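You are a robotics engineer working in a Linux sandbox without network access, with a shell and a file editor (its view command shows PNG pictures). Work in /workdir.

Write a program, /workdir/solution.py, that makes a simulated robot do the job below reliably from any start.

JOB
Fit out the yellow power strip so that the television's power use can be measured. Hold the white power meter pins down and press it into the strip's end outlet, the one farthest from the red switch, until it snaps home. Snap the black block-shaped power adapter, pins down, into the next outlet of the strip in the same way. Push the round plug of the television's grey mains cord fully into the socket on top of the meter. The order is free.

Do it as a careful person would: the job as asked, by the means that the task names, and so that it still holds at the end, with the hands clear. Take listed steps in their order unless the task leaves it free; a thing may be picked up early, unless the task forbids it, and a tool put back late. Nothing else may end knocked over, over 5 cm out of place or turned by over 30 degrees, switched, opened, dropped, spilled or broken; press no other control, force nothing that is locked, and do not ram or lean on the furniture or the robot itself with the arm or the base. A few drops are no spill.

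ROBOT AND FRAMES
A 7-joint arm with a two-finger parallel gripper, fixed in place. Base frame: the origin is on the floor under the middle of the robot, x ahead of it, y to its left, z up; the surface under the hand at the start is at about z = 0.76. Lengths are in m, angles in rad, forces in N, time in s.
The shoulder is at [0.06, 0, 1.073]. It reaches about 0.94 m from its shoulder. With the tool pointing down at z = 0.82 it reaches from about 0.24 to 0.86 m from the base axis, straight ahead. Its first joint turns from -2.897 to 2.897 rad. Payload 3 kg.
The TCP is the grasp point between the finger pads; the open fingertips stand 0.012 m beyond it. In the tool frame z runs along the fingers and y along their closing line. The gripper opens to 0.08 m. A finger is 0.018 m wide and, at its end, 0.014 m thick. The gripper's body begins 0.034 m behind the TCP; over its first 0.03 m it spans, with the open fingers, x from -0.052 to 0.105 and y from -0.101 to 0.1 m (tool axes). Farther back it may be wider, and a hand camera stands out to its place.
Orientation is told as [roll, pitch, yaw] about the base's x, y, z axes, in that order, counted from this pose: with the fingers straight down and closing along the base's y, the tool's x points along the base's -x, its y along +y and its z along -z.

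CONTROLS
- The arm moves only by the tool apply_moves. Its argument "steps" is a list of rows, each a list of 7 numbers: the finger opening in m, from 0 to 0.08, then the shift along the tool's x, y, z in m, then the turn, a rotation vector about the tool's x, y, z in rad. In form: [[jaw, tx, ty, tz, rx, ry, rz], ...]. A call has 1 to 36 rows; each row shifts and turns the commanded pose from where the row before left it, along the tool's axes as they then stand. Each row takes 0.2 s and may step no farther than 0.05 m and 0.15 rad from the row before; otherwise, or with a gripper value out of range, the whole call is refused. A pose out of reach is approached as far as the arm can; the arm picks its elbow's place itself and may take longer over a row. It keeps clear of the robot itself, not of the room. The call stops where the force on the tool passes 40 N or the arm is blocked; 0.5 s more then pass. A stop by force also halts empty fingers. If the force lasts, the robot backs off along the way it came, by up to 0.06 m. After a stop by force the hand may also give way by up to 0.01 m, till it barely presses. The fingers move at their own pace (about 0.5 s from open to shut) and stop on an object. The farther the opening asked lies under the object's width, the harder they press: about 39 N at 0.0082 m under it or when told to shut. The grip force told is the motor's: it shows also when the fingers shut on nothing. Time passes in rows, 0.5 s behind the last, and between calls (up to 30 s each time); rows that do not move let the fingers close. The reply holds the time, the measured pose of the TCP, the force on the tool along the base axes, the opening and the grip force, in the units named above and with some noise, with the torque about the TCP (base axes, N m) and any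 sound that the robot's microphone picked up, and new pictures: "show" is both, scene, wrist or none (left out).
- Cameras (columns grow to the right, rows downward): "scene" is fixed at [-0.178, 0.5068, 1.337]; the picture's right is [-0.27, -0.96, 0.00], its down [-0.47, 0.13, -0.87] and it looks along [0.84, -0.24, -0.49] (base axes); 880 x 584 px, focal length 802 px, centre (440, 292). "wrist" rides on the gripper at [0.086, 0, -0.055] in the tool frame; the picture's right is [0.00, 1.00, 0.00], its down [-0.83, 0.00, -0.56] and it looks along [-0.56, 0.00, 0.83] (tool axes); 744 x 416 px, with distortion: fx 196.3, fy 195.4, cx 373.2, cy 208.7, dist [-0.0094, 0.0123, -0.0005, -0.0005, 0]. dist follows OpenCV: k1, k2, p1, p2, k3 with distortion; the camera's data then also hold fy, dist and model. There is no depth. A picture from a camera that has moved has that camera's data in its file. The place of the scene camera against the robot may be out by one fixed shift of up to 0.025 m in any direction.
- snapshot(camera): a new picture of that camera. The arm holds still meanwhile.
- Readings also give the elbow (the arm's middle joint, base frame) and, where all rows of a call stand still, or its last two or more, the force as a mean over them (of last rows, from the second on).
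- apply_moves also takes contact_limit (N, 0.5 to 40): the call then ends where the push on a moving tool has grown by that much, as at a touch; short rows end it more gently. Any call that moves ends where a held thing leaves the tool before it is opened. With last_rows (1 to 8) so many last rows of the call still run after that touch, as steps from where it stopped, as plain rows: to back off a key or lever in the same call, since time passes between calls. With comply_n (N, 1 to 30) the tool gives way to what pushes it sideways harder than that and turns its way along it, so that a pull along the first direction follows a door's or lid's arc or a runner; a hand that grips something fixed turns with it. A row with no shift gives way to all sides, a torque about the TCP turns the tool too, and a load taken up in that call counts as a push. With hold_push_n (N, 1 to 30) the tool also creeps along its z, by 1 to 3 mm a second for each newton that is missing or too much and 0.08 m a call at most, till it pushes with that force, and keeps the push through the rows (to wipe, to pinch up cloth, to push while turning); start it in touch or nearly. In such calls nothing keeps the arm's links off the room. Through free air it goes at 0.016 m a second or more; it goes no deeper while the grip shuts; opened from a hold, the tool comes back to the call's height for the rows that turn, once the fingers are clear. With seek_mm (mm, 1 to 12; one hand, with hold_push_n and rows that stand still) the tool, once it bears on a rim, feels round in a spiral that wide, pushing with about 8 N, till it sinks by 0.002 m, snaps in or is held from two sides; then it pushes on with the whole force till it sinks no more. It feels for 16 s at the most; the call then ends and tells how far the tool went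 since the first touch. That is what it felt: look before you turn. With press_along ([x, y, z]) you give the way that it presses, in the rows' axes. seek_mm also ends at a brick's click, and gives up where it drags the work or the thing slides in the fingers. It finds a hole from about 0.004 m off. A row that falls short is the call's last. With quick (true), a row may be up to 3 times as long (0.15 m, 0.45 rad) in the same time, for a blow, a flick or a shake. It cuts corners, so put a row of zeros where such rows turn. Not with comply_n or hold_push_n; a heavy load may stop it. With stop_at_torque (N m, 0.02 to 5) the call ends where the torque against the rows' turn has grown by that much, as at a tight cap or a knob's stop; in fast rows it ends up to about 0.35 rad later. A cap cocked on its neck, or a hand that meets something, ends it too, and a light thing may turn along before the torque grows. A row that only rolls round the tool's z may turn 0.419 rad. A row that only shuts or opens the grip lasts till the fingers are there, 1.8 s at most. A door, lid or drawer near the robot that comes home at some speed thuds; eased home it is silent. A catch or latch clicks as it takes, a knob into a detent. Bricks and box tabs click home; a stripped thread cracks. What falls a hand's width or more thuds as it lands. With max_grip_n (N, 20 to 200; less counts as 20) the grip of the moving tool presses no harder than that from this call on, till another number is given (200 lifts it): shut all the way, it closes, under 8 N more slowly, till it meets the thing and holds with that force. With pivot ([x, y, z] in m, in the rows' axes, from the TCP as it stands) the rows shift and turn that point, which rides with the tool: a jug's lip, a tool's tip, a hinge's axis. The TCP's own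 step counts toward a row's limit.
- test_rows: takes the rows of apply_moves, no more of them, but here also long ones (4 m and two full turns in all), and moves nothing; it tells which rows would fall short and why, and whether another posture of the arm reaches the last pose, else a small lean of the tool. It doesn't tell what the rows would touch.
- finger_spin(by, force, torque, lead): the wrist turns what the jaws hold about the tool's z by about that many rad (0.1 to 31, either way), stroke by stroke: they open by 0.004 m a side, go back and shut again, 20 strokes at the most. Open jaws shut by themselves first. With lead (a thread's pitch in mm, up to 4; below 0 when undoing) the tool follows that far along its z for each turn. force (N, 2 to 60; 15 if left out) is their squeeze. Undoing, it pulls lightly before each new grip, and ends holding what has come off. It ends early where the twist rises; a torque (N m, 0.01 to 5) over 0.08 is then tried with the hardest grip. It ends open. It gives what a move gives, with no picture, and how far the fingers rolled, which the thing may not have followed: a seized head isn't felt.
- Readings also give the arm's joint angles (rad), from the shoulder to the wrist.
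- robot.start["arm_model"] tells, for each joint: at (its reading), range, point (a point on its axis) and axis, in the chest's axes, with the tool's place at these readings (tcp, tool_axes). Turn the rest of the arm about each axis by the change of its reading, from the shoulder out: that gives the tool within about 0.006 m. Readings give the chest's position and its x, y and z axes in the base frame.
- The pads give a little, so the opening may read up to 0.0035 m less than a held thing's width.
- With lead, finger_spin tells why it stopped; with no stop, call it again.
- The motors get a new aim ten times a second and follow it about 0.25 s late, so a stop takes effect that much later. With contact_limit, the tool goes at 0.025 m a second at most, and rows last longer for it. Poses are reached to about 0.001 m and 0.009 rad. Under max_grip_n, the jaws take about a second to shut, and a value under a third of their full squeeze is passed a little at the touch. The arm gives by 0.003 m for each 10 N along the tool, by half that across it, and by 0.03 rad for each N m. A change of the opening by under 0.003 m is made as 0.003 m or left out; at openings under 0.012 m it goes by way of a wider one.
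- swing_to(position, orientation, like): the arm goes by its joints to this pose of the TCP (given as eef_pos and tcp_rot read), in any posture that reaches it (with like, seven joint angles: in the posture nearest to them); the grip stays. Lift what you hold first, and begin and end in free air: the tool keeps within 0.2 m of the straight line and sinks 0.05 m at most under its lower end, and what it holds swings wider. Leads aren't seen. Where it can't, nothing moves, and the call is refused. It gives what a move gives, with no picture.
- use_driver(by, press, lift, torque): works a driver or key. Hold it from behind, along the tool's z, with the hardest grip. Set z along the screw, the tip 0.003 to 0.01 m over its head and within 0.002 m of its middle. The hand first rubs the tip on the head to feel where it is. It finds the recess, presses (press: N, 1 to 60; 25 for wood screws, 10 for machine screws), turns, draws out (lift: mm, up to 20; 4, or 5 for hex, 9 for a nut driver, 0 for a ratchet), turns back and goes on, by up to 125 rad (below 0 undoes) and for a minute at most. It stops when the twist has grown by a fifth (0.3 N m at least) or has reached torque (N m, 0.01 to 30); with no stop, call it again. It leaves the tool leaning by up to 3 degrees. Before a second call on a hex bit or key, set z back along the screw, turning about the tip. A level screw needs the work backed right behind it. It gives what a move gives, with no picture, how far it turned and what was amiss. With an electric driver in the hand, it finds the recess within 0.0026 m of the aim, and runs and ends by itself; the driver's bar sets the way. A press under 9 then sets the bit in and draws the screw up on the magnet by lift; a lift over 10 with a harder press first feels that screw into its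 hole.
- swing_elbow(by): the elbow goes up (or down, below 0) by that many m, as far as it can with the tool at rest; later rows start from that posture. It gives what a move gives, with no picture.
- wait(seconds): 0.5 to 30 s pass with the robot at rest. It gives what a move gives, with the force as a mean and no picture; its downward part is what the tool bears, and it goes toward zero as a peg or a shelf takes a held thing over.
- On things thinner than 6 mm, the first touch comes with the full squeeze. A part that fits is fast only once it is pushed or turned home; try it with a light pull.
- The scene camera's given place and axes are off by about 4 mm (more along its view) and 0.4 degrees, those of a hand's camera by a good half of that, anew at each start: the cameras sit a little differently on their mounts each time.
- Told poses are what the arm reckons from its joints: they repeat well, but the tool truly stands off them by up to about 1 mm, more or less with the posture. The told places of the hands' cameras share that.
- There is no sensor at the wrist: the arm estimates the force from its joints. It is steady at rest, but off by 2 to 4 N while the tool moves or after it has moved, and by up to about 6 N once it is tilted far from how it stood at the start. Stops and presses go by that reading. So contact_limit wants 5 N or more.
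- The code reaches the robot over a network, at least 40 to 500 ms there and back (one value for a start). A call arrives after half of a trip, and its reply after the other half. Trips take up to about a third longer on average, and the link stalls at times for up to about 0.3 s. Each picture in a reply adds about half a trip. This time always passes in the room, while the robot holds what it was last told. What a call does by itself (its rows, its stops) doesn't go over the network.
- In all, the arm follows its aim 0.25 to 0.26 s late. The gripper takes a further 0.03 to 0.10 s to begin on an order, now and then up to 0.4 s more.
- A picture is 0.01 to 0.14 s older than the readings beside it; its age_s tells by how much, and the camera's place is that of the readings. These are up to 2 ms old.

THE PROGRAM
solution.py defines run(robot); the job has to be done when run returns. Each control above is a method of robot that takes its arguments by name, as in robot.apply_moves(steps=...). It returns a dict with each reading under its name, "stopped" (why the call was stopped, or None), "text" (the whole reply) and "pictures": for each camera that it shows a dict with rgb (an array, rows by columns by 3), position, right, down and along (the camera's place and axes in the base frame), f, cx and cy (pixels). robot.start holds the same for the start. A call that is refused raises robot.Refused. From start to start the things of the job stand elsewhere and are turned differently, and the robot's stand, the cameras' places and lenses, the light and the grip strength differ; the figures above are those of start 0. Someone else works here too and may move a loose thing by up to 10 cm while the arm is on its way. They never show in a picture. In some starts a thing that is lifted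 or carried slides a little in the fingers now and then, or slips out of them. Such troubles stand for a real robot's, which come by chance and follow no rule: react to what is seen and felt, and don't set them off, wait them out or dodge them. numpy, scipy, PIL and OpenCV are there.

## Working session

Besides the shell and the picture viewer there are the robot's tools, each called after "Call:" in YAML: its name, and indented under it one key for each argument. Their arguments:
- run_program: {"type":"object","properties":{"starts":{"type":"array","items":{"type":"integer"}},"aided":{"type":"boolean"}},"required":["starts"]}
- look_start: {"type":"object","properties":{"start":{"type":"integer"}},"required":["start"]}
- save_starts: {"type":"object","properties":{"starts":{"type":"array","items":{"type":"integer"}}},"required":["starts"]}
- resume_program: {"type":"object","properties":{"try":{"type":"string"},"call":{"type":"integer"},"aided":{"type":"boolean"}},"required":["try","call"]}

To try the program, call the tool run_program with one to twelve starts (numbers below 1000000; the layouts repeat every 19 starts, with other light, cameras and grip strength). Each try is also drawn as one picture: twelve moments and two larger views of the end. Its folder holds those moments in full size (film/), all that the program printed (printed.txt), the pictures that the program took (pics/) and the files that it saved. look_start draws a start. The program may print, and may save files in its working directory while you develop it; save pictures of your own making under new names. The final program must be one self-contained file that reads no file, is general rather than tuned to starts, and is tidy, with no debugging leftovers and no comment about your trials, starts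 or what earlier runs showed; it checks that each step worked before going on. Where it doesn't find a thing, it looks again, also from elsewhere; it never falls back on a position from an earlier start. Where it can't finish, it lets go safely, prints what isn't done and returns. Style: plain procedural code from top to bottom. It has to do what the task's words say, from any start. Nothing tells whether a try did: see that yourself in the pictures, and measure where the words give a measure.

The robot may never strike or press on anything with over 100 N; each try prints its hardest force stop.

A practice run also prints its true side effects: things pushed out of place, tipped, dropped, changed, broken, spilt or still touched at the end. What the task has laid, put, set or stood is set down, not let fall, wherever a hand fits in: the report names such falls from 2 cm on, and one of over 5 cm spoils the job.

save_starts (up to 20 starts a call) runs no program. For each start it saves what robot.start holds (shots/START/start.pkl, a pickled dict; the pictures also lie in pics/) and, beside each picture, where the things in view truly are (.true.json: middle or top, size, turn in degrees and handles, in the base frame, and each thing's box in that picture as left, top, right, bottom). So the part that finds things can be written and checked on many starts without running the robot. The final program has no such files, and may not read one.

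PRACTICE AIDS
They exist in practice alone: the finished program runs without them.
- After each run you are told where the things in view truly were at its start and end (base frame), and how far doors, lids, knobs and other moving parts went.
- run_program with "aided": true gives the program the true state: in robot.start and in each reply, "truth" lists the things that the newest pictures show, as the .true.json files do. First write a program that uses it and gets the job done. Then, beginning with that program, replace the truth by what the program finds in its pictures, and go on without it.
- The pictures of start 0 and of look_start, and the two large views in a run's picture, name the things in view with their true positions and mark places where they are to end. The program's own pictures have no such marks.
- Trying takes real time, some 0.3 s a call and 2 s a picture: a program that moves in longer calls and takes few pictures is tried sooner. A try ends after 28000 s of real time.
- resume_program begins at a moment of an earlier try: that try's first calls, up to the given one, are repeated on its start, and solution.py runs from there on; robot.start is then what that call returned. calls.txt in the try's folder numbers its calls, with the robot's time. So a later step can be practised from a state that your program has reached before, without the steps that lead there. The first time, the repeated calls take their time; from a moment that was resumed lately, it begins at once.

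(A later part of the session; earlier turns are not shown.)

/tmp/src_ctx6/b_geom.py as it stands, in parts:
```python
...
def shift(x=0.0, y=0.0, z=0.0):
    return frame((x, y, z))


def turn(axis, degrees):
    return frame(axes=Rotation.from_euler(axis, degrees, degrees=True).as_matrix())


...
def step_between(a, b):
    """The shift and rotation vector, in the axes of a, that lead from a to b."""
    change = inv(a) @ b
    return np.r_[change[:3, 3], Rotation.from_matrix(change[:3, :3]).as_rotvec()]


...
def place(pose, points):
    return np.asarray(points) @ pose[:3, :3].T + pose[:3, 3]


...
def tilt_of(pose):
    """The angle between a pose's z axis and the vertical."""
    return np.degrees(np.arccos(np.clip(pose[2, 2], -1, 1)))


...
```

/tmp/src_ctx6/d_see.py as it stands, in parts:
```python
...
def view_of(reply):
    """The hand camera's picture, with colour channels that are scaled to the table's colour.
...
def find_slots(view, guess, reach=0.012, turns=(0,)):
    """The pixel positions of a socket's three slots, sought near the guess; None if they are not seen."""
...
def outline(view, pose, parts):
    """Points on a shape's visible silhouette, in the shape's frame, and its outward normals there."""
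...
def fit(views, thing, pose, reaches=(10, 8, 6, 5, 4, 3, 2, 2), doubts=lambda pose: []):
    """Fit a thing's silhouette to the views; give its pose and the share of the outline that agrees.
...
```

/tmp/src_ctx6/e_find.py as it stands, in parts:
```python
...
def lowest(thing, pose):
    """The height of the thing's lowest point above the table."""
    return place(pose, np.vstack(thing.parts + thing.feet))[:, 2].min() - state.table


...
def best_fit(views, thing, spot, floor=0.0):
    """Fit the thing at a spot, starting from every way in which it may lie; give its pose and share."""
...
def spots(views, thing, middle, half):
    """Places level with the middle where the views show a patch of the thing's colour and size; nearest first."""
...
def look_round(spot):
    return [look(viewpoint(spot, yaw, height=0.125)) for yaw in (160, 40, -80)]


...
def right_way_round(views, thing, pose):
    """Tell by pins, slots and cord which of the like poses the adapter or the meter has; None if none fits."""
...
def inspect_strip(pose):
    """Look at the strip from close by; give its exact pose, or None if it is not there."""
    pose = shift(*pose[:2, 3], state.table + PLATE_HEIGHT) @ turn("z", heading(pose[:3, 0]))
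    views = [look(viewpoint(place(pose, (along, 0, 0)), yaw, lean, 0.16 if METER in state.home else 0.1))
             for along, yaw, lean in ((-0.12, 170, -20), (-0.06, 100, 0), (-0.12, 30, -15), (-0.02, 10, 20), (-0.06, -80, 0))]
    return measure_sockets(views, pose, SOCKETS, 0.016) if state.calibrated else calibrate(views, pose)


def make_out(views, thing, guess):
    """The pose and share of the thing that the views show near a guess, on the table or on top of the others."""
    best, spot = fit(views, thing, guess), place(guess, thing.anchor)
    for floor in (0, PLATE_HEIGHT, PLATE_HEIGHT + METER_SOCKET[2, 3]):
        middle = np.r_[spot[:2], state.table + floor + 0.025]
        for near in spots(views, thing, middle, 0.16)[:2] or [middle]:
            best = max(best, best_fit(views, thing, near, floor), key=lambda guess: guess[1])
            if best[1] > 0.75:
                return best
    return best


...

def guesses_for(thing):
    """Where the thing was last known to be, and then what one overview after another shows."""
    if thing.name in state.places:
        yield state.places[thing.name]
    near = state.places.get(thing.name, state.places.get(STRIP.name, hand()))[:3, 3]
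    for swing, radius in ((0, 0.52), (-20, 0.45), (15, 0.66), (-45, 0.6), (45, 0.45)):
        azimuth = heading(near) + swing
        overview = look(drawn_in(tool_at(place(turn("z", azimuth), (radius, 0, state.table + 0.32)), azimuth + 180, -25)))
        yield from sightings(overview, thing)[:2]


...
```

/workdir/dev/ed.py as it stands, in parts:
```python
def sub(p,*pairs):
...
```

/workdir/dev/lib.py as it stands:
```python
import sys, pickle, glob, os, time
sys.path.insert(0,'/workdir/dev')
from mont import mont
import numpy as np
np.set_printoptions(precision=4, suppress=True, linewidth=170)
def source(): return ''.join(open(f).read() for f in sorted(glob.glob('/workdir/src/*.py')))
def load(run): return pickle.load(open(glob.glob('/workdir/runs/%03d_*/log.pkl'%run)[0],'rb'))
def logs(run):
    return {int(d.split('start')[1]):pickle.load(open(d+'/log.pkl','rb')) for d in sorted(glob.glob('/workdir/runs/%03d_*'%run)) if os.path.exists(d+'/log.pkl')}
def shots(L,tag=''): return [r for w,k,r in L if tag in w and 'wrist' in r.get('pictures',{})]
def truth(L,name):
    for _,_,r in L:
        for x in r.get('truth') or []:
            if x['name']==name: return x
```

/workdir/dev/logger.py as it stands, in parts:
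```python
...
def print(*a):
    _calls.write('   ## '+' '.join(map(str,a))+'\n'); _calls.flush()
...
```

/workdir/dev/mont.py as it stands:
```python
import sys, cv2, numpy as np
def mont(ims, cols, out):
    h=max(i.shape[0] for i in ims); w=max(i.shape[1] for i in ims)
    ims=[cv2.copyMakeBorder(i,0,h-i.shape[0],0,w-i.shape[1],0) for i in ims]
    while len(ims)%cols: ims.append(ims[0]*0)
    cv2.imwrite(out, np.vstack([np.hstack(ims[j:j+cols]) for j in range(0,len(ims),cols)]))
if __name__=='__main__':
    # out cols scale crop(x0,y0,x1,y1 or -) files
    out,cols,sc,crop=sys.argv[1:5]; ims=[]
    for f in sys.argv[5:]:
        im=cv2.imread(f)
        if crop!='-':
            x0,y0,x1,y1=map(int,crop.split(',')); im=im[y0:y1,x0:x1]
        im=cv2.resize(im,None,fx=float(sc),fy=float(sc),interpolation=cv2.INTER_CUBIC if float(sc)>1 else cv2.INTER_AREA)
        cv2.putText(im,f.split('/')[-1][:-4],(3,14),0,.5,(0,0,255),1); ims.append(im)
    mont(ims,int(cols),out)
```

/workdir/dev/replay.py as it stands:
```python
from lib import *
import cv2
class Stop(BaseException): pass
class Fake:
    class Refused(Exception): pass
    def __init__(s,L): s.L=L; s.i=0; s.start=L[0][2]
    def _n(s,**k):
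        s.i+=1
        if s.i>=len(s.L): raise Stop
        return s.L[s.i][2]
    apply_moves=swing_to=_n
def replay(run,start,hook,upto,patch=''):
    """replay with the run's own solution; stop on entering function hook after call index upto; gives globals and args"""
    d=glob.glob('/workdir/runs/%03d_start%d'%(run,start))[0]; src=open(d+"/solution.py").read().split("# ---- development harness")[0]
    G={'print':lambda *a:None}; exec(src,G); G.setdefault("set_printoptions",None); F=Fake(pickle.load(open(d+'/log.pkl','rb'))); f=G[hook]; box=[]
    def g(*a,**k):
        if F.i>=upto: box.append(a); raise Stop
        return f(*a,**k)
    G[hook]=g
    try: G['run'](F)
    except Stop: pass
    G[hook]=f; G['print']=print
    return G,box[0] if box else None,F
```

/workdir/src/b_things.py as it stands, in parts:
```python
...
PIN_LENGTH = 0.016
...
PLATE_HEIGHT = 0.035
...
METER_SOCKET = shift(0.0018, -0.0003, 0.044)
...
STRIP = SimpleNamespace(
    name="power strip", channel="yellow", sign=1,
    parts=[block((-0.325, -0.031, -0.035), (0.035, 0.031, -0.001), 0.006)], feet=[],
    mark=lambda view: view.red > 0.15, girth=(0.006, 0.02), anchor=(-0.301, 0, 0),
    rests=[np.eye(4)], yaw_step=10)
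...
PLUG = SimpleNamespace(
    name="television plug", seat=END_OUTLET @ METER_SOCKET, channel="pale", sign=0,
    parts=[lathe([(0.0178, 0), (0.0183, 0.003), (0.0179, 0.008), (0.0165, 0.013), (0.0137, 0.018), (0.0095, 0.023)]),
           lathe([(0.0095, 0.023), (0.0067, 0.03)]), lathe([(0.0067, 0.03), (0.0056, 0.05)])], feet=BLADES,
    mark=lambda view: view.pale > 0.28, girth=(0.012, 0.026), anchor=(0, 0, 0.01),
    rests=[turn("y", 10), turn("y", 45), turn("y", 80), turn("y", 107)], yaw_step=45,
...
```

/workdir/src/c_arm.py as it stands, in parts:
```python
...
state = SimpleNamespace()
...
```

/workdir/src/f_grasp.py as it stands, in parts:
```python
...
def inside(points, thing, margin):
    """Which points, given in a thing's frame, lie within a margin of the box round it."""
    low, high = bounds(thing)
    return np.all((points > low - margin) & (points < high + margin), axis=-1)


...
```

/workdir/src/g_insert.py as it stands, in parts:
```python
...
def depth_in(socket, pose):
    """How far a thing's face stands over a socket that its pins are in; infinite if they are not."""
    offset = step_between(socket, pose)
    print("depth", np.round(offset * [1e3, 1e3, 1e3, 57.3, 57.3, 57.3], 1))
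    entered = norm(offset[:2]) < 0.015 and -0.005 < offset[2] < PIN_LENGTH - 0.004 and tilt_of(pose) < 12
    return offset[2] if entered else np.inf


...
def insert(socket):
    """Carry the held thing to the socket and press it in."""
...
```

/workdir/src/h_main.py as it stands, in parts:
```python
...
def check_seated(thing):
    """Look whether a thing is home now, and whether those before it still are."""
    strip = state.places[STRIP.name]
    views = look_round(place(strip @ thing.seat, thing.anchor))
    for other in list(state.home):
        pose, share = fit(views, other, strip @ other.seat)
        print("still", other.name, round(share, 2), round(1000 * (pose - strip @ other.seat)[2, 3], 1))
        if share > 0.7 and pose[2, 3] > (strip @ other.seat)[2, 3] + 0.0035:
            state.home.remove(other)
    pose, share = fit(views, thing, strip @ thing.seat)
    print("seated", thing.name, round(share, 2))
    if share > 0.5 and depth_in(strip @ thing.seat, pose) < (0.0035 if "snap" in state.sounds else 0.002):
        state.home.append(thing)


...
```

```bash
cd /workdir; cat src/f_plug.py src/g_insert.py; cat dev/logger.py dev/build.sh dev/q.sh dev/ed.py dev/t28.py dev/mkres.py dev/d8.py
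```

```text
# ---------------------------------------------------------------- the plug's twist

def side_viewpoints(pose):
    """Tool poses on different sides of the plug, as low as there is room, from which its pins show; the best first."""
    survey(None)
    skyline, whole = cv2.dilate(state.skyline, np.ones((5, 5))), np.vstack([BODY, finger_points(OPEN)])
    pins, view, options = place(pose, (0, 0, -PIN_LENGTH / 2)), state.views[-1], []
    for side, distance, lean, aside in product(range(0, 360, 15), (0.09, 0.12, 0.16, 0.2), (25, 45), (-60, -40, 0, 40, 60)):
        tool = tool_at((0, 0, 0), side + 180 + aside, lean)
        tool = frame(pins + place(turn("z", side), (distance, 0, 0.35 * distance)) - place(tool, CAMERA)) @ tool
        tool = shift(z=max(depths(place(tool, whole), skyline).max() + 0.012, 0)) @ tool
        camera, seen = place(tool, CAMERA), place(view.tool @ inv(tool), lattice(pins - 0.02, pins + 0.02, 0.05))
        if sample(view.clear, project(view, seen)[None]).all() and not collides(np.linspace(camera, pins), PLUG):
            eye, depth = place(inv(pose), camera), place(inv(view.told), seen)[:, 2].mean()
            options.append((min(1 - 0.8 * eye[2] / norm(eye[:2]), 1) * norm(eye[:2]) / norm(eye) / depth, side, tool))
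    sides = []
    for shown, side, tool in sorted(options, key=lambda option: -option[0]):
        if shown > 1.5 and all(abs(wrap(side - other)) > 35 for other in sides) and can_reach(tool):
            sides.append(side)
            yield tool


def look_low(tool):
    travel(over(tool, 0.07))
    if not move(tool, contact_limit=8):
        raise Trouble("the hand met something on its way down")
    view = look()
    move(over(tool, 0.07), within=0.01)
    return view


def find_twist(pose):
    """The plug's pose, turned about its axis to where its pins are."""
    views, twists, tools = list(state.views)[-6:], np.arange(-180, 180, 2), side_viewpoints(pose)
    views += map(look_low, islice(tools, 2))
    while True:
        pose, share = fit(views, PLUG, pose, (4, 3, 2, 2))
        evidence = gaussian_filter1d(sum(pin_evidence(view, PLUG, pose, twists) for view in views), 3, mode="wrap")
        best = twists[evidence.argmax()]
        lead = evidence.max() - evidence[abs(wrap(twists - best)) > 25].max()
        tool = next(tools, None)
        if lead > 1.5 or tool is None:
            break
        views.append(look_low(tool))
    print("twist", len(views) - 6, round(share, 2), round(evidence.max(), 2), round(lead, 2), "yaw", round(heading((pose @ turn("z", best))[:3, 0])))
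    if share < 0.4 or lead < 0.2:
        raise Trouble("the plug's pins cannot be made out")
    note(PLUG, pose @ turn("z", best))
    return pose @ turn("z", best)


def upright(tool):
    """The tool pose without its lean."""
    return tool_at(tool[:3, 3], lean_and_yaw(tool)[1])


def stand_cost(stand, socket):
    """How awkward it is to stand the held plug up in this pose, swing the hand upright and go on to the socket."""
    tool = stand @ inv(state.load.held)
    joints = [posture(tool), posture(over(tool, 0.03)), posture(upright(tool))]
    if any(angles is None for angles in joints):
        return np.inf
    effort = norm(joints[0] - state.reply["joint angles"]) + norm(joints[0] - joints[2])
    crowd = crowding(place(tool, np.vstack([BODY, WRIST])), PLUG)
    return 5 * crowd + 30 * effort + 10 * tilt_of(stand) + wrist_turn(tool, socket @ inv(state.load.held))


def ready_for(socket, most_lean):
    """Whether the hand can bring the plug to the socket as it holds it now, leaning no more than this."""
    way = grip(inv(state.load.held), NECK_WIDTH)
    return tilt_of(way.tool @ DOWN) < most_lean and suits_socket(PLUG, socket, way)


def swing_upright(socket):
    """Press the held plug onto the table, and swing the hand about its neck toward the vertical."""
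    load, neck = state.load, place(state.load.held, NECK)
    pose = hand() @ load.held
    stand = shift(*place(pose, (0, 0, -PIN_LENGTH))) @ turn("z", lean_and_yaw(pose @ DOWN)[1]) @ shift(z=PIN_LENGTH)
    for tool in way_between(hand(), upright(hand()), twist=0.25)[1:]:
        bear(25)
        over_pins = np.r_[place(stand, NECK)[:2], place(hand(), neck)[2]]
        move(frame(over_pins - place(tool, neck)) @ tool, twist=0.06, within=0.01)
        load.held = frame(neck - place(inv(hand()) @ stand, NECK)) @ inv(hand()) @ stand
        print("stood", state.reply["force"], round(tilt_of(hand() @ DOWN)), _truth("television plug")["tilt"])
        if ready_for(socket, 25):
            break
    carry(shift(z=0.02) @ stand)
    measure_held(look())


def straighten(socket):
    """If the hand leans too much for the socket, stand the plug on its pins and swing the hand upright over it."""
    spot = free_spot(place(state.load.taken, PLUG.anchor), 0.06)
    for _ in range(4):
        if ready_for(socket, 55):
            return
        facing = turn("z", heading(state.load.held[2, :3]))
        stand = min((resting(PLUG, spot, turn("z", yaw) @ facing @ turn("y", tilt) @ inv(facing))
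                     for yaw in range(0, 360, 15) for tilt in (0, 7, 14)), key=lambda stand: stand_cost(stand, socket))
        print("stand", stand_cost(stand, socket), np.round(spot, 3), lean_and_yaw(stand @ inv(state.load.held)), tilt_of(stand))
        if np.isinf(stand_cost(stand, socket)):
            break
        set_down(stand)
        swing_upright(socket)
    raise Trouble("the plug cannot be straightened in the fingers")


# ---------------------------------------------------------------- plugging in

def height_over(socket):
    """How far the held thing's face stands over the socket's plate."""
    return (inv(socket) @ hand() @ state.load.held)[2, 3]


def lower(distance, limit):
    """Go along the pins until the push has grown by the limit."""
    count = int(distance / 0.002) + 1
    send([np.r_[downward() * distance / count, 0, 0, 0]] * count, contact_limit=limit)


def depth_in(socket, pose):
    """How far a thing's face stands over a socket that its pins are in; infinite if they are not."""
    offset = step_between(socket, pose)
    print("depth", np.round(offset * [1e3, 1e3, 1e3, 57.3, 57.3, 57.3], 1))
    entered = norm(offset[:2]) < 0.015 and -0.005 < offset[2] < PIN_LENGTH - 0.004 and tilt_of(pose) < 12
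    return offset[2] if entered else np.inf


def press_home(socket):
    """Push on the held thing until it snaps or the push is as hard as it may be; tell whether it went in."""
    start = height_over(socket)
    for limit in (32, 35, 38):
        lower(max(height_over(socket), 0) + 0.016, limit)
        rest(2)
        print("press", limit, state.sounds, round(height_over(socket) * 1000, 1), state.reply["force"])
        bear(0)
        if "snap" in state.sounds:
            return True
        check_held()
        if height_over(socket) < -0.008:
            raise Trouble("the socket is no longer where it was")
    sunk = start - height_over(socket)
    measure_held(look())
    return sunk > 0.002 and np.isfinite(depth_in(socket, hand() @ state.load.held))


def feel_in(socket):
    """Lower the held thing onto the socket and feel for the slots; tell whether the pins went in."""
    carry(socket @ shift(z=PIN_LENGTH + 0.004), within=0.0006)
    lower(0.011, 6)
    entered = max(height_over(socket), PIN_LENGTH) - 0.004
    print("touch", round(height_over(socket) * 1000, 1))
    if height_over(socket) > entered:
        rest(3, hold_push_n=12, seek_mm=4, press_along=downward().tolist())
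        print("seek", np.round(step_between(socket, hand() @ state.load.held) * [1e3, 1e3, 1e3, 57.3, 57.3, 57.3], 1), str(state.reply["stopped"])[17:60])
    check_held()
    return height_over(socket) < entered


def sight_socket(views, socket):
    """The socket's pose by the newest view that shows its slots, as long as the last view bears that out."""
    thing = state.load.thing
    base, outlets = (METER, SOCKETS[3:]) if thing is PLUG else (STRIP, SOCKETS[:3])
    for index, (view, reach) in enumerate(product(views[:-5:-1], (0.012, 0.045))):
        seen = measure_sockets([view], socket, [inv(thing.seat) @ outlet for outlet in outlets], reach)
        if seen is not None and (index == 0 or stands_at(base, seen @ inv(thing.seat), views[-1])):
            print("socket", index, np.round(step_between(socket, seen) * [1e3, 1e3, 1e3, 57.3, 57.3, 57.3], 1))
            return seen
    check_unmoved(base, socket @ inv(thing.seat), views[-1])
    return socket


def approach(socket):
    """Carry the held thing to just over the socket, following that if it has been moved; give the socket's pose."""
    load = state.load
    for _ in range(3):
        aside = stand_off(socket @ inv(load.held)) * (load.thing is PLUG)
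        expected, socket = socket, sight_socket(transport(frame(aside) @ socket @ shift(z=PIN_LENGTH + 0.012)), socket)
        note(STRIP, socket @ inv(load.thing.seat))
        if gap(expected, socket)[0] < 0.012:
            return socket
    raise Trouble("the socket does not stay in its place")


def insert(socket):
    """Carry the held thing to the socket and press it in."""
    load, socket = state.load, approach(socket)
    for twist in (0, 7, -14, 21, -28, 35, -42) if load.thing is PLUG else (0, 0, 0):
        if not measure_held(look()):
            raise Trouble(f"the {load.thing.name} cannot be made out in the fingers")
        load.held = load.held @ turn("z", twist)
        carry(socket @ shift(z=PIN_LENGTH + 0.01))
        if feel_in(socket) and press_home(socket):
            return
        bear(0)
        carry(shift(z=0.012) @ hand() @ load.held)
    raise Trouble(f"the pins of the {load.thing.name} do not find the slots")



# ---- development harness
import pickle as _pickle, time as _time, traceback as _tb
class _Log:
    def __init__(s, robot):
        s.r=robot; s.start=robot.start; s.Refused=robot.Refused; s.log=[('start',{},robot.start)]
    def __getattr__(s,name):
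        f=getattr(s.r,name)
        def call(**kw):
            if len(s.log)>globals().get('_CAP',620): raise SystemError('dev cap')
            r=f(**kw); who='<'.join(x.name for x in _tb.extract_stack()[-2:-8:-1] if x.name not in('send','rest','run','_run','<module>','<lambda>'))
            s.log.append((who,kw,r))
            if 'eef_pos' in r:
                opts={k:v for k,v in kw.items() if k not in('steps','position','orientation','like','press_along')}
                _calls.write('%d %s %s n%d | t%.0f p%s r%s F%s op%s q%s %s %s\n'%(len(s.log)-1,who,opts,len(kw.get('steps',[])),r['time_s'],r['eef_pos'],np.round(np.degrees(r['tcp_rot']),1),r['force'],r['opening'],np.round(r['joint angles'],2),r['stopped'] or '',r.get('heard','')))
                _calls.flush()
            return r
        return call
def _truth(name):
    for _,_,r in state.robot.log[::-1]:
        for x in r.get('truth') or []:
            if x['name']==name: return x
import builtins as _b
def print(*a):
    _calls.write('   ## '+' '.join(map(str,a))+'\n'); _calls.flush()
def _spy(name):
    f=globals()[name]
    def g(*a,**k):
        r=f(*a,**k); t=_truth('television plug'); l=state.load
        if t and (name=='find_twist' or l and l.thing is PLUG):
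            p=r if name=='find_twist' else hand()@l.held
            print('  truth plug: dyaw %.0f tilt %s/%.0f d'%(wrap(heading(p[:3,0])-t['yaw']),t.get('tilt'),tilt_of(p)),np.round((place(p,[0,0,.017])-t['centre'])*1e3))
        return r
    globals()[name]=g
_spy('find_twist'); _spy('measure_held')
_mh=measure_held
def measure_held(view):
    w,k,r=state.robot.log[-1]; l=state.load
    state.robot.log[-1]=('held '+w,dict(k,before=l.held.copy(),mount=state.mount.copy(),thing=l.thing.name,width=l.way.width),r)
    return _mh(view)
_run=run
def run(robot):
    global _calls
    np.set_printoptions(precision=4,suppress=True,linewidth=170)
    _calls=open('moves.txt','w'); L=_Log(robot)
    try: _run(L)
    except Exception:
        print(_tb.format_exc()); _b.print('CRASH',_tb.format_exc()[-300:])
    finally: _pickle.dump(L.log,open('log.pkl','wb'))
_is=inspect_strip
def inspect_strip(pose):
    p=_is(pose); old=state.places.get(STRIP.name)
    if p is None or old is None or gap(p,old)[0]>0.003: print('STRIP',p is not None and (np.round(p[:2,3],3),round(heading(p[:3,0]),1)))
    return p
#!/bin/bash
cd /workdir; cat src/*.py $1 dev/logger.py > solution.py; python3 -c "exec(open('solution.py').read())"
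#!/bin/bash
python3 - "$@" <<'P'
import sys,glob,re
for f in sorted(glob.glob('/workdir/runs/%s_start%s/moves.txt'%(sys.argv[1],sys.argv[2] if len(sys.argv)>2 else '*'))):
    print('===',f.split('/')[-2]); n=0; d=''; T=open(f).read().split('\n'); first=True
    for i,l in enumerate(T):
        if l[:1].isdigit():
            n=l.split()[0]
            if 'left the tool' in l or re.search('stopped in.*passed',l): print(n,l.split()[1][:30],l[l.index('stopped'):][:60])
            continue
        l=re.sub(' +',' ',l.replace('##','')).strip().replace('[ ','[')
        if l.startswith('truth plug'): d=' '.join(l.split()[2:6]); continue
        if l.startswith('STRIP') and first: first=False; continue
        if l.startswith('twist'): l+=' '+' '.join(T[i+1].split()[3:5])
        if l.startswith('seek'):
            if 'it sank' in l: continue
            l='seek failed '+d
        if l.startswith('held'):
            v=[float(x) for x in re.findall(r'-?\d+\.\d*',l)]
            if v[0]>.45 and max(map(abs,v[1:4]))<5 and max(map(abs,v[4:7]))<10: continue
        if not l or re.match(r'signs|depth|transport|unmoved|The .* is plugged|seated .* (0.[789]|1.0)|still .* (0.[5-9]\d*|1.0) -?[012]\.|press 32 snap|touch|socket . .-?[01]\.\d* -?[01]\.|take adapter yaw 45|take power meter yaw 12[789]|rise|inspect adapter 0.[789].* 0 -?0.00?\d?$|inspect power meter (1.0|0.9).* 1[3-6]\d? ',l): continue
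        print(n,l[:120])
P
def sub(p,*pairs):
    p='/workdir/src/'+p; s=open(p).read()
    for a,b in pairs:
        if isinstance(a,tuple):
            i=s.index(a[0]); j=s.index(a[1],i) if a[1] else len(s); s=s[:i]+b+s[j:]
        else:
            assert a in s,a; s=s.replace(a,b)
    open(p,'w').write(s)
from t21 import *
import sys
def snap(run,s,hook,upto):
    f='/tmp/snap_%d_%d_%s_%d.pkl'%(run,s,hook,upto)
    if not os.path.exists(f):
        G,a,F=replay(run,s,hook,upto); d=dict(G['state'].__dict__); d.pop('robot'); d['home']=[t.name for t in d['home']]; d['load']=None
        for v in d['views'] if run<26 else []:
            bare=(v.pale<0.3*v.bright)&(v.bright>0.4); r,g,b=cv2.split(cv2.GaussianBlur(v.rgb,(0,0),.7)); bare&=b>.6*g
            v.room=v.clear*np.float32(np.where(bare,.13,(v.yellow>.35)*.095))
        pickle.dump((d,[x.name if hasattr(x,'parts') else x for x in a]),open(f,'wb'))
    d,a=pickle.load(open(f,'rb')); H={}; exec(source(),H); N={t.name:t for t in H['THINGS']}
    for v in d['views'] if run<26 else []: v.room=cv2.erode(v.room,np.ones((3,3)))
    d['home']=[N[n] for n in d['home']]; H['state'].__dict__.update(d)
    return H,[N[x] if isinstance(x,str) else x for x in a]
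def addviews(H,run,s,upto):
    L=pickle.load(open('/workdir/runs/%03d_start%d/log.pkl'%(run,s),'rb')); R=[r for w,k,r in L if 'is_seated' in w and r.get('pictures')]
    for r in {10:[],75:R[:3],130:R[3:6]}[upto]: H['state'].views.append(H['view_of'](r))
def mapim(H,half=0.22):
    n=int(half/.005); c=len(H['state'].skyline)//2; top=H['state'].skyline[c-n:c+n,c-n:c+n]
    return cv2.resize(cv2.applyColorMap(np.uint8(top/0.13*255)[::-1],cv2.COLORMAP_JET),None,fx=3,fy=3,interpolation=0)
if __name__=='__main__':
  ims=[]
  for upto in (10,75,130):
    for s in (10,16,9,13,4):
        H,(thing,pose,socket)=snap(25,s,'choose_grip',upto if (s,upto)!=(16,130) else 290); globals().update(H)
        addviews(H,25,s,upto)
        t=time.time(); survey(thing); ims.append(mapim(H))
        way=choose_grip(thing,pose,socket)
        goal=socket@shift(z=.028)
        if way is None or thing is METER and hand_crowding(pose@way.tool,way.opening,thing)>8:
            box=[]; H['take']=lambda t,p,w:box.extend([p,w]); H['set_down']=box.append; H['let_go']=lambda:0; H['travel']=lambda t:1/0
            try: turn_over(thing,pose,socket)
            except (ZeroDivisionError,Trouble) as e: print(e)
            if not box: continue
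            pose,way,goal=box; goal=shift(z=.01)@goal
        tool=pose@way.tool
        print(s,thing.name,'theta',round(tilt_of(way.tool@DOWN)),'cost',way.cost,'fingers',crowding(place(tool,finger_points(way.opening)),thing),'body',crowding(place(tool,BODY),thing))
        state.reply=dict(state.reply,eef_pos=tool[:3,3],tcp_rot=Rotation.from_matrix((tool@DOWN)[:3,:3]).as_euler('xyz')); state.reply['joint angles']=posture(tool)
        state.load=SimpleNamespace(thing=thing,held=inv(way.tool),way=way)
        stops,_=route(goal); print('    ',[int(1000*lowest(thing,p@state.load.held)) for p in stops],round(time.time()-t,1))
        for p in stops:
            q=(p[:2,3]-pose[:2,3])/.005*3; cv2.circle(ims[-1],(int(132+q[0]),int(132-q[1])),1,(255,255,255))
  mont(ims,5,'/workdir/v/a.png')
# mkres.py run start call : dev script that resumes the plug step with the calibration of that try
from lib import *
run,s=int(sys.argv[1]),int(sys.argv[2])
L=pickle.load(open('/workdir/runs/%03d_start%d/log.pkl'%(run,s),'rb'))
m=[k['mount'] for w,k,r in L if 'mount' in k][0]
T=[x for w,k,r in L[:int(sys.argv[3])] for x in r.get('truth') or [] if x['name']=='power board'][-1]
import re
a=np.radians(T['yaw']); c=np.array(T['centre'][:2])+0.145*np.array([np.cos(a),np.sin(a)])
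open('/workdir/dev/res.py','w').write('''
def run(robot):
    global _CAP; _CAP=%s
    S=dict(robot.start); S.setdefault('arm_model',%r)
    robot.start=S
    begin(robot); state.mount=np.array(%r); state.table=0.7605; state.calibrated=True
    state.home=[ADAPTER,METER]; note(STRIP,shift(%f,%f,0.7955)@turn('z',%f))
    %s
    plug_in(PLUG); print('DONE',len(state.home))
'''%(sys.argv[4] if len(sys.argv)>4 else 200,L[0][2]['arm_model'],m.tolist(),c[0],c[1],T['yaw'],sys.argv[5] if len(sys.argv)>5 else ''))

# practice of recoveries: let the plug go on its way
_CAP=800
_real_check=check_held
_rng=None; _left=[1]; _d=[None]
def check_held():
    global _rng
    import traceback
    load=state.load
    if load.thing is PLUG and _left[0] and any(f.name=='approach' for f in traceback.extract_stack()):
        if _d[0] is None: _d[0]=np.random.default_rng(int(state.robot.start['eef_pos'][0]*1e4)).choice([0.03,0.05,0.08,0.12])
        d=norm((hand()@load.held-state.places[STRIP.name])[:2,3])
        if d<_d[0]:
            _left[0]-=1; print('DROP at',round(d,3),round(lowest(PLUG,hand()@load.held),3))
            set_jaw(0.025); rest(3); move(shift(z=0.03)@hand()); set_jaw(SHUT)
    _real_check()
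```

```bash
cd /workdir; dev/q.sh 036 124 | cut -c1-150 | head -80; cat dev/wr.py; cat dev/t21.py | head -50
```

```text
=== 036_start124
121 take power meter yaw 130.0 lean 15 theta 0 crowd 3
194 inspect television plug 0.92 [0.474 0.343 0.786] 0 -0.0
242 twist 7 0.71 2.72 0.82 yaw -151 dyaw -1
242 take television plug yaw 9.0 lean 0 theta 0 crowd 0
250 DROP at 0.099 0.013
254 Starting afresh: the television plug is not between the fingers.
288 inspect television plug 0.91 [0.475 0.379 0.781] 56 0.0
306 twist 2 0.75 12.46 3.71 yaw -126 dyaw 6
306 take television plug yaw -158.0 lean 56 theta 0 crowd 2
323 held 0.36 [0. -0.1 0.1 1.8 -18.5 -0.7]
325 held 0.67 [0. 0. 0.9 -1.5 16.2 0.4]
333 held 0.42 [-0. -0.1 0. -0.1 -0.2 0.4]
373 seated television plug 0.43
405 inspect television plug 0.55 [0.717 0.485 0.793] 24 0.007
417 inspect television plug 0.51 [0.723 0.486 0.791] 111 0.011
431 inspect television plug 0.42 [0.775 0.254 0.862] 93 0.084
443 inspect television plug 0.57 [0.842 0.168 0.83 ] 39 0.043
455 inspect television plug 0.34 [0.842 0.163 0.765] 93 -0.013
469 inspect television plug 0.53 [0.691 0.133 0.768] 37 -0.017
483 inspect television plug 0.46 [0.881 0.138 0.835] 100 0.058
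495 inspect television plug 0.46 [0.907 0.145 0.781] 9 -0.006
507 inspect television plug 0.4 [0.904 0.142 0.785] 9 -0.002
521 inspect television plug 0.78 [0.817 0.267 0.874] 26 0.087
533 inspect television plug 0.46 [0.941 0.138 0.777] 22 -0.009
545 inspect television plug 0.44 [0.907 0.145 0.783] 27 -0.002
559 inspect television plug 0.53 [0.128 0.81 0.865] 29 0.079
571 inspect television plug 0.46 [-0.026 0.69 0.797] 109 0.018
583 inspect television plug 0.4 [0.507 0.553 0.862] 42 0.077
583 Starting afresh: the television plug was not found.
616 inspect television plug 0.53 [0.718 0.485 0.796] 44 0.011
628 inspect television plug 0.42 [0.719 0.485 0.789] 19 0.002
642 inspect television plug 0.43 [0.821 0.284 0.856] 90 0.078
654 inspect television plug 0.55 [0.862 0.16 0.818] 67 0.038
666 inspect television plug 0.42 [0.907 0.146 0.782] 10 -0.005
680 inspect television plug 0.59 [0.882 0.16 0.796] 41 0.013
692 inspect television plug 0.44 [0.821 0.289 0.861] 92 0.083
706 inspect television plug 0.57 [0.843 0.17 0.827] 38 0.04
718 inspect television plug 0.41 [0.813 0.318 0.864] 46 0.08
730 inspect television plug 0.45 [0.899 0.315 0.856] 37 0.068
744 inspect television plug 0.41 [0.823 0.281 0.857] 88 0.079
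756 inspect television plug 0.58 [0.856 0.156 0.826] 41 0.041
768 inspect television plug 0.47 [0.911 0.153 0.78 ] 26 -0.008
782 inspect television plug 0.5 [0.136 0.829 0.857] 26 0.07
794 inspect television plug 0.42 [-0.021 0.691 0.809] 139 0.015
800 Traceback (most recent call last):
800 File "solution.py", line 1539, in run
800 try: _run(L)
800 ~~~~^^^
800 File "solution.py", line 1475, in run
800 plug_in(thing)
800 ~~~~~~~^^^^^^^
800 File "solution.py", line 1461, in plug_in
800 advance(thing)
800 ~~~~~~~^^^^^^^
800 File "solution.py", line 1422, in advance
800 pose = find(thing)
800 File "solution.py", line 728, in find
800 pose = inspect(thing, guess)
800 File "solution.py", line 697, in inspect
800 views = look_round(spot)
800 File "solution.py", line 583, in look_round
800 return [look(viewpoint(spot, yaw, height=0.125)) for yaw in (160, 40, -80)]
800 ~~~~^^^^^^^^^^^^^^^^^^^^^^^^^^^^^^^^^^^^
800 File "solution.py", line 367, in look
800 travel(tool)
800 ~~~~~~^^^^^^
800 File "solution.py", line 302, in travel
800 if gap(hand(), goal)[0] > 0.004 and not move(goal):
800 ~~~~^^^^^^
800 File "solution.py", line 266, in move
800 if not send([step_between(a, b) for a, b in zip(way, way[1:])], **options):
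800 ~~~~^^^^^^^^^^^^^^^^^^^^^^^^^^^^^^^^^^^^^^^^^^^^^^^^^^^^^^^^^^^^^^^
800 File "solution.py", line 246, in send
800 state.reply = state.robot.apply_moves(steps=rows, **options)
800 ~~~~~~~~~~~~~~~~~~~~~~~^^^^^^^^^^^^^^^^^^^^^^^
800 File "solution.py", line 1503, in call
800 if len(s.log)>globals().get('_CAP',620): raise SystemError('dev cap')
800 ^^^^^^^^^^^^^^^^^^^^^^^^^^^^
800 SystemError: dev cap
# wr.py run start cols scale idx... : wrist pictures by log index
from lib import *
import cv2
L=logs(int(sys.argv[1]))[int(sys.argv[2])]; ims=[]
for i in sys.argv[5:]:
    i=int(i)
    while 'wrist' not in L[i][2].get('pictures',{}): i+=1
    im=cv2.resize(L[i][2]['pictures']['wrist']['rgb'][...,::-1],None,fx=float(sys.argv[4]),fy=float(sys.argv[4]),interpolation=cv2.INTER_AREA); cv2.putText(im,str(i),(3,14),0,.5,(0,0,255)); ims.append(im)
mont(ims,int(sys.argv[3]),'/workdir/v/'+os.environ.get('O','a')+'.png')
from replay import *
def cur(G):
    H={}; exec(source(),H); H['state'].__dict__.update(G['state'].__dict__); H['state'].home=[H[{'adapter':'ADAPTER','power meter':'METER'}[t.name]] for t in G['state'].home]
    return H
if __name__=='__main__':
  for upto in (0,118,145):
    src=open('/workdir/runs/020_start2/solution.py').read()
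    G,a,F=replay(20,2,'turn_over',upto)
    if not a: continue
    H=cur(G); globals().update(H)
    def tk(*a): raise Stop
    H['take']=tk; t=time.time()
    print(F.i,'axes',np.round(a[1][:3,:3].T,2).tolist())
    print([(round(tilt_of(a[1]@w.tool@DOWN)),round(c)) for w,c in usable_grips(METER,a[1],turning_grips(METER))])
    try: H['turn_over'](METER,a[1],a[2])
    except Stop: pass
    print(time.time()-t)
```

```bash
cd /workdir; cat dev/lib.py dev/replay.py; ls runs | tr '\n' ' '; grep -h "seated television" runs/0[23]*/moves.txt | awk '{print $NF}' | sort | tr '\n' ' '
```

```text
import sys, pickle, glob, os, time
sys.path.insert(0,'/workdir/dev')
from mont import mont
import numpy as np
np.set_printoptions(precision=4, suppress=True, linewidth=170)
def source(): return ''.join(open(f).read() for f in sorted(glob.glob('/workdir/src/*.py')))
def load(run): return pickle.load(open(glob.glob('/workdir/runs/%03d_*/log.pkl'%run)[0],'rb'))
def logs(run):
    return {int(d.split('start')[1]):pickle.load(open(d+'/log.pkl','rb')) for d in sorted(glob.glob('/workdir/runs/%03d_*'%run)) if os.path.exists(d+'/log.pkl')}
def shots(L,tag=''): return [r for w,k,r in L if tag in w and 'wrist' in r.get('pictures',{})]
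def truth(L,name):
    for _,_,r in L:
        for x in r.get('truth') or []:
            if x['name']==name: return x
from lib import *
import cv2
class Stop(BaseException): pass
class Fake:
    class Refused(Exception): pass
    def __init__(s,L): s.L=L; s.i=0; s.start=L[0][2]
    def _n(s,**k):
        s.i+=1
        if s.i>=len(s.L): raise Stop
        return s.L[s.i][2]
    apply_moves=swing_to=_n
def replay(run,start,hook,upto,patch=''):
    """replay with the run's own solution; stop on entering function hook after call index upto; gives globals and args"""
    d=glob.glob('/workdir/runs/%03d_start%d'%(run,start))[0]; src=open(d+"/solution.py").read().split("# ---- development harness")[0]
    G={'print':lambda *a:None}; exec(src,G); G.setdefault("set_printoptions",None); F=Fake(pickle.load(open(d+'/log.pkl','rb'))); f=G[hook]; box=[]
    def g(*a,**k):
        if F.i>=upto: box.append(a); raise Stop
        return f(*a,**k)
    G[hook]=g
    try: G['run'](F)
    except Stop: pass
    G[hook]=f; G['print']=print
    return G,box[0] if box else None,F
002_start0 003_start0 004_start0 005_start0 007_start2 008_start2 009_start2 010_start2 011_start2 012_start0 012_start1 012_start3 013_start0 013_start1 013_start10 013_start17 013_start3 013_start5 014_start2 015_start2 016_start0 016_start1 016_start2 017_start0 017_start1 017_start2 018_start0 018_start1 018_start2 018_start3 019_start1 019_start2 020_start2 021_start2 021_start3 021_start4 021_start5 022_start2 023_start6 023_start7 024_start6 024_start8 025_start10 025_start13 025_start16 025_start17 025_start4 025_start9 026_start10 026_start16 026_start6 026_start9 027_start10 027_start11 027_start12 027_start15 027_start16 027_start18 027_start3 027_start9 028_start10 028_start11 028_start12 028_start14 028_start16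 028_start2 028_start3 028_start8 029_start16 030_start114 030_start115 030_start118 030_start119 030_start121 030_start127 030_start129 030_start131 030_start132 031_start114 032_start114 033_start114 034_start114 035_start114 036_start116 036_start117 036_start120 036_start122 036_start123 036_start124 0.21 0.23 0.43 0.52 0.58 0.77 0.78 0.79 0.79 0.8 0.81 0.81 0.82 0.82 0.82 0.83 0.83 0.83 0.84 0.84 0.84 0.84 0.84 0.84 0.84 0.84 0.84 0.84 0.84 0.85 0.85 0.85 0.86 0.86 0.86 
```

```bash
cd /workdir; cat > dev/t50.py <<'E'
from lib import *
import cv2
H={}; exec(source(),H); globals().update(H); H['print']=lambda *a:None
for run in (27,28,30,36):
  for s,L in logs(run).items():
    ms=[k['mount'] for w,k,r in L if 'mount' in k]
    if not ms: continue
    state.mount=ms[0]; state.table=.76
    idx=[i for i,(w,k,r) in enumerate(L) if 'check_seated' in w and r.get('pictures')]
    for j in range(3,len(idx),3):
        V=[view_of(L[i][2]) for i in idx[j:j+3]]
        T=[x for w,k,r in L[:idx[j]+1] for x in r.get('truth') or [] if x['name']=='power board'][-1]
        P=[x for w,k,r in L[:idx[j]+1] for x in r.get('truth') or [] if x['name']=='television plug'][-1]
        a=np.radians(T['yaw']); c=np.array(T['centre'][:2])+0.145*np.array([np.cos(a),np.sin(a)])
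        sock=shift(*c,.7955)@turn('z',T['yaw'])@PLUG.seat
        p,sh=fit(V,PLUG,sock)
        slots=[find_slots(v,sock,0.006) is not None for v in V]
        print(run,s,idx[j],'plug z',P['centre'][2],'share %.2f'%sh,np.round(step_between(sock,p)[:3]*1e3,1),round(tilt_of(p)),slots)
E
cd dev; python3 t50.py
```

```text
28 10 153 plug z 0.793 share 0.25 [  9.4 -10.7  -5.5] 16 [True, True, True]
28 10 286 plug z 0.857 share 0.83 [-0.1  1.3 -0.4] 1 [False, False, False]
28 11 155 plug z 0.793 share 0.12 [ 7.4 -3.9 12.1] 12 [True, True, True]
28 11 298 plug z 0.858 share 0.79 [-1.1  2.   0.2] 2 [False, False, False]
28 12 151 plug z 0.793 share 0.16 [-8.1 -7.9 12.7] 21 [True, True, True]
28 14 161 plug z 0.793 share 0.12 [-8.7 -6.  16. ] 18 [True, True, True]
28 14 315 plug z 0.857 share 0.81 [0.7 0.1 0.7] 1 [False, False, False]
28 16 213 plug z 0.793 share 0.16 [  3.  -12.7  -8.3] 23 [True, True, True]
28 16 386 plug z 0.858 share 0.79 [1.6 2.  1.1] 4 [False, False, False]
28 2 162 plug z 0.793 share 0.13 [-8.2 -6.8  8. ] 7 [True, True, True]
28 2 350 plug z 0.858 share 0.81 [1.1 0.7 1. ] 2 [False, False, False]
28 3 163 plug z 0.793 share 0.17 [-7.3 -6.8 13.8] 22 [True, True, True]
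28 3 277 plug z 0.858 share 0.83 [1.5 1.6 0.6] 2 [False, False, False]
28 8 430 plug z 0.793 share 0.15 [-10.1  -3.8   6. ] 24 [True, True, True]
28 8 561 plug z 0.858 share 0.83 [ 1.4 -0.6 -0. ] 1 [False, False, False]
30 114 160 plug z 0.783 share 0.16 [-7.1 -8.6  5.1] 14 [True, True, True]
30 115 151 plug z 0.786 share 0.16 [ 6.9 -6.4 14.6] 17 [True, True, True]
30 115 289 plug z 0.857 share 0.84 [-0.   0.5 -1. ] 0 [False, False, False]
30 118 163 plug z 0.784 share 0.14 [-7.8 -6.7  8.8] 7 [True, True, True]
30 118 314 plug z 0.857 share 0.85 [2.1 1.8 0.6] 0 [False, False, False]
30 119 158 plug z 0.794 share 0.14 [-7.3 -5.9 12.8] 11 [True, True, True]
30 119 295 plug z 0.857 share 0.84 [ 0.3 -0.7 -0.3] 2 [False, False, False]
30 121 151 plug z 0.783 share 0.20 [-7.5 -8.4  7.4] 14 [True, True, True]
30 121 259 plug z 0.857 share 0.85 [ 1.9  1.2 -0.2] 1 [False, False, False]
30 127 150 plug z 0.786 share 0.16 [-9.3 -5.8  4.7] 40 [True, True, True]
30 127 493 plug z 0.857 share 0.82 [ 1.7  0.1 -0.5] 1 [False, False, False]
30 129 150 plug z 0.793 share 0.14 [-10.4  -4.2   5.4] 33 [True, True, True]
30 129 266 plug z 0.858 share 0.80 [1.  0.5 0.6] 2 [False, False, False]
30 131 152 plug z 0.789 share 0.18 [-8.5 -4.7  5.5] 31 [True, True, True]
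30 131 260 plug z 0.857 share 0.77 [ 1.1  0.4 -0.4] 1 [False, False, False]
30 132 164 plug z 0.793 share 0.14 [-11.2   0.6   4.7] 22 [True, True, True]
30 132 310 plug z 0.858 share 0.83 [-0.2  1.5  0.1] 2 [False, False, False]
36 116 155 plug z 0.793 share 0.14 [-9.7 -3.8  6.3] 43 [True, True, True]
36 116 372 plug z 0.857 share 0.86 [1.2 2.4 0.1] 0 [False, False, False]
36 117 159 plug z 0.793 share 0.15 [-8.9 -3.2  5.4] 19 [True, True, True]
36 117 383 plug z 0.857 share 0.84 [ 1.7  0.6 -0.1] 1 [False, False, False]
36 120 159 plug z 0.783 share 0.19 [-7.2 -4.   9.3] 11 [True, True, True]
36 120 375 plug z 0.857 share 0.83 [2.3 1.1 0.1] 1 [False, False, False]
36 122 155 plug z 0.793 share 0.09 [-6.6 -4.5 11.6] 11 [True, True, True]
36 122 370 plug z 0.857 share 0.84 [ 2.2  0.4 -0.4] 1 [False, False, False]
36 123 155 plug z 0.793 share 0.19 [-10.   -9.4  -3.8] 8 [True, True, True]
36 123 378 plug z 0.858 share 0.83 [1.3 1.9 0.1] 2 [False, False, False]
36 124 152 plug z 0.793 share 0.11 [-7.7 -1.8  7.6] 9 [True, True, True]
36 124 365 plug z 0.857 share 0.43 [ 1.8  1.2 -0.1] 0 [False, False, False]
```

```bash
cd /workdir; for f in runs/0{25,26,27,28,29,30,31,32,33,34,35,36}_*/moves.txt; do echo -n "$(basename $(dirname $f)): "; grep "inspect television" $f | head -6 | awk '{printf "%s ", $5}'; echo; done | grep -v ': $' | column -c 200
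```

```text
bash: column: command not found
grep: runs/029_*/moves.txt: No such file or directory
```

View /workdir/start0/pics/000_scene.png

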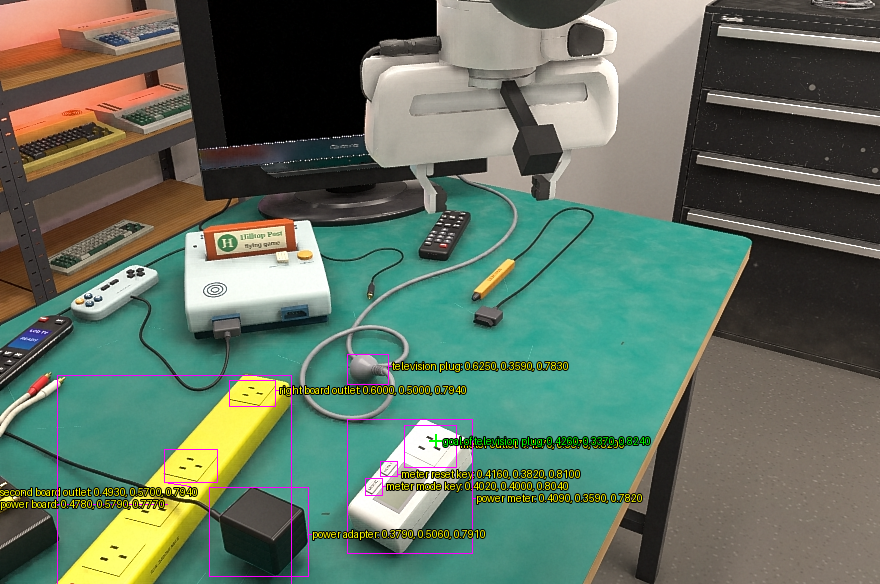

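```bash
cd /workdir; for f in runs/0{25,26,27,28,30,31,32,33,34,35,36}_*/moves.txt; do echo -n "$(basename $(dirname $f)): "; grep "inspect television" $f | head -6 | awk '{printf "%s ", $5}'; echo -n "| "; done 2>/dev/null
```

```text
025_start10: 0.82 0.4 0.82 | 025_start13: 0.88 | 025_start16: 0.78 | 025_start17: 0.88 | 025_start4: 0.89 | 025_start9: 0.87 0.87 0.5 0.9 | 026_start10: 0.93 0.92 0.6 0.4 0.37 0.52 | 026_start16: 0.91 0.91 0.92 0.83 0.84 0.86 | 026_start6: 0.88 | 026_start9: 0.89 | 027_start10: 0.91 | 027_start11: 0.8 | 027_start12: 0.86 | 027_start15: 0.89 | 027_start16: 0.92 | 027_start18: 0.88 | 027_start3: 0.81 | 027_start9: 0.88 | 028_start10: 0.93 | 028_start11: 0.82 | 028_start12: 0.87 0.86 | 028_start14: 0.94 | 028_start16: 0.91 | 028_start2: 0.93 | 028_start3: 0.79 | 028_start8: 0.93 | 030_start114: 0.85 0.43 0.82 0.83 0.28 0.81 | 030_start115: 0.88 | 030_start118: 0.85 0.86 | 030_start119: 0.83 | 030_start121: 0.88 | 030_start127: 0.86 0.87 0.87 | 030_start129: 0.9 | 030_start131: 0.38 0.88 | 030_start132: 0.87 | 031_start114: 0.83 0.88 | 032_start114: 0.66 0.7 | 033_start114: | 034_start114: 0.83 | 035_start114: | 036_start116: 0.91 0.87 | 036_start117: 0.77 0.77 0.91 | 036_start120: 0.91 0.89 0.93 | 036_start122: 0.9 0.91 0.86 | 036_start123: 0.89 0.91 0.9 | 036_start124: 0.92 0.91 0.55 0.51 0.42 0.57 | 
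```

```bash
cd /workdir; cp -r src /tmp/src_ctx7; cat > /tmp/e.py <<'E'
import sys; sys.path.insert(0,'/workdir/dev')
from ed import sub
sub('e_find.py',
(("def make_out","def guesses_for"),'''def depth_in(socket, pose):
    """How far a thing's face stands over a socket that its pins are in; infinite if they are not."""
    offset = step_between(socket, pose)
    print("depth", np.round(offset * [1e3, 1e3, 1e3, 57.3, 57.3, 57.3], 1))
    entered = norm(offset[:2]) < 0.015 and -0.005 < offset[2] < PIN_LENGTH - 0.004 and tilt_of(pose) < 12
    return offset[2] if entered else np.inf


def depth_seen(thing, pose, share):
    """The depth in its socket that a fit shows for a thing; the plug's cord may hide much of its outline."""
    socket = state.places[STRIP.name] @ thing.seat
    return depth_in(socket, pose) if share > (0.33 if thing is PLUG else 0.5) else np.inf


def by_strip(point):
    return inside(place(inv(state.places[STRIP.name]), point) * [1, 1, 0], STRIP, 0.07)


def make_out(views, thing, guess):
    """The pose and share of the thing that the views show near a guess, on the table or on top of the others."""
    def worth(entry):
        ceiling = 0.1 if by_strip(place(entry[0], thing.anchor)) else 0.03
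        return entry[1] * (-0.01 < lowest(thing, entry[0]) < ceiling)

    best, spot = fit(views, thing, guess), place(guess, thing.anchor)
    if np.isfinite(depth_seen(thing, *best)):
        return best[0], 1.0
    for floor in (0, PLATE_HEIGHT, PLATE_HEIGHT + METER_SOCKET[2, 3]):
        middle = np.r_[spot[:2], state.table + floor + 0.025]
        for near in spots(views, thing, middle, 0.16)[:2] or [middle]:
            if worth(best) < 0.75 and (floor == 0 or by_strip(near)):
                best = max(best, best_fit(views, thing, near, floor), key=worth)
    return best[0], worth(best)


def inspect(thing, pose):
    """Look round the place of a pose from close by; give the thing's exact pose, or None if it is not there."""
    if thing is STRIP:
        return inspect_strip(pose)
    for _ in range(2):
        spot = place(pose, thing.anchor)
        views = look_round(spot)
        pose, share = make_out(views, thing, pose)
        print("inspect", thing.name, round(share, 2), np.round(place(pose, thing.anchor), 3), round(tilt_of(pose)), round(lowest(thing, pose), 3))
        if share < 0.45 or norm(place(pose, thing.anchor)[:2] - spot[:2]) < 0.04:
            break
    if share < 0.6:
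        return None
    return pose if thing is PLUG or np.isfinite(depth_seen(thing, pose, share)) else right_way_round(views, thing, pose)


'''))
sub('g_insert.py',(("def depth_in","def press_home"),""))
sub('h_main.py',('''    if share > 0.5 and depth_in(strip @ thing.seat, pose) < (0.0035 if "snap" in state.sounds else 0.002):''','''    if depth_seen(thing, pose, share) < (0.0035 if "snap" in state.sounds else 0.002):'''))
E
python3 /tmp/e.py; grep -n "depth_in\|depth_seen" src/*.py
```

```text
src/e_find.py:152:def depth_in(socket, pose):
src/e_find.py:160:def depth_seen(thing, pose, share):
src/e_find.py:163:    return depth_in(socket, pose) if share > (0.33 if thing is PLUG else 0.5) else np.inf
src/e_find.py:177:    if np.isfinite(depth_seen(thing, *best)):
src/e_find.py:200:    return pose if thing is PLUG or np.isfinite(depth_seen(thing, pose, share)) else right_way_round(views, thing, pose)
src/g_insert.py:29:    return sunk > 0.002 and np.isfinite(depth_in(socket, hand() @ state.load.held))
src/h_main.py:47:    if depth_seen(thing, pose, share) < (0.0035 if "snap" in state.sounds else 0.002):
src/h_main.py:57:    depth = depth_in(socket, pose)
```

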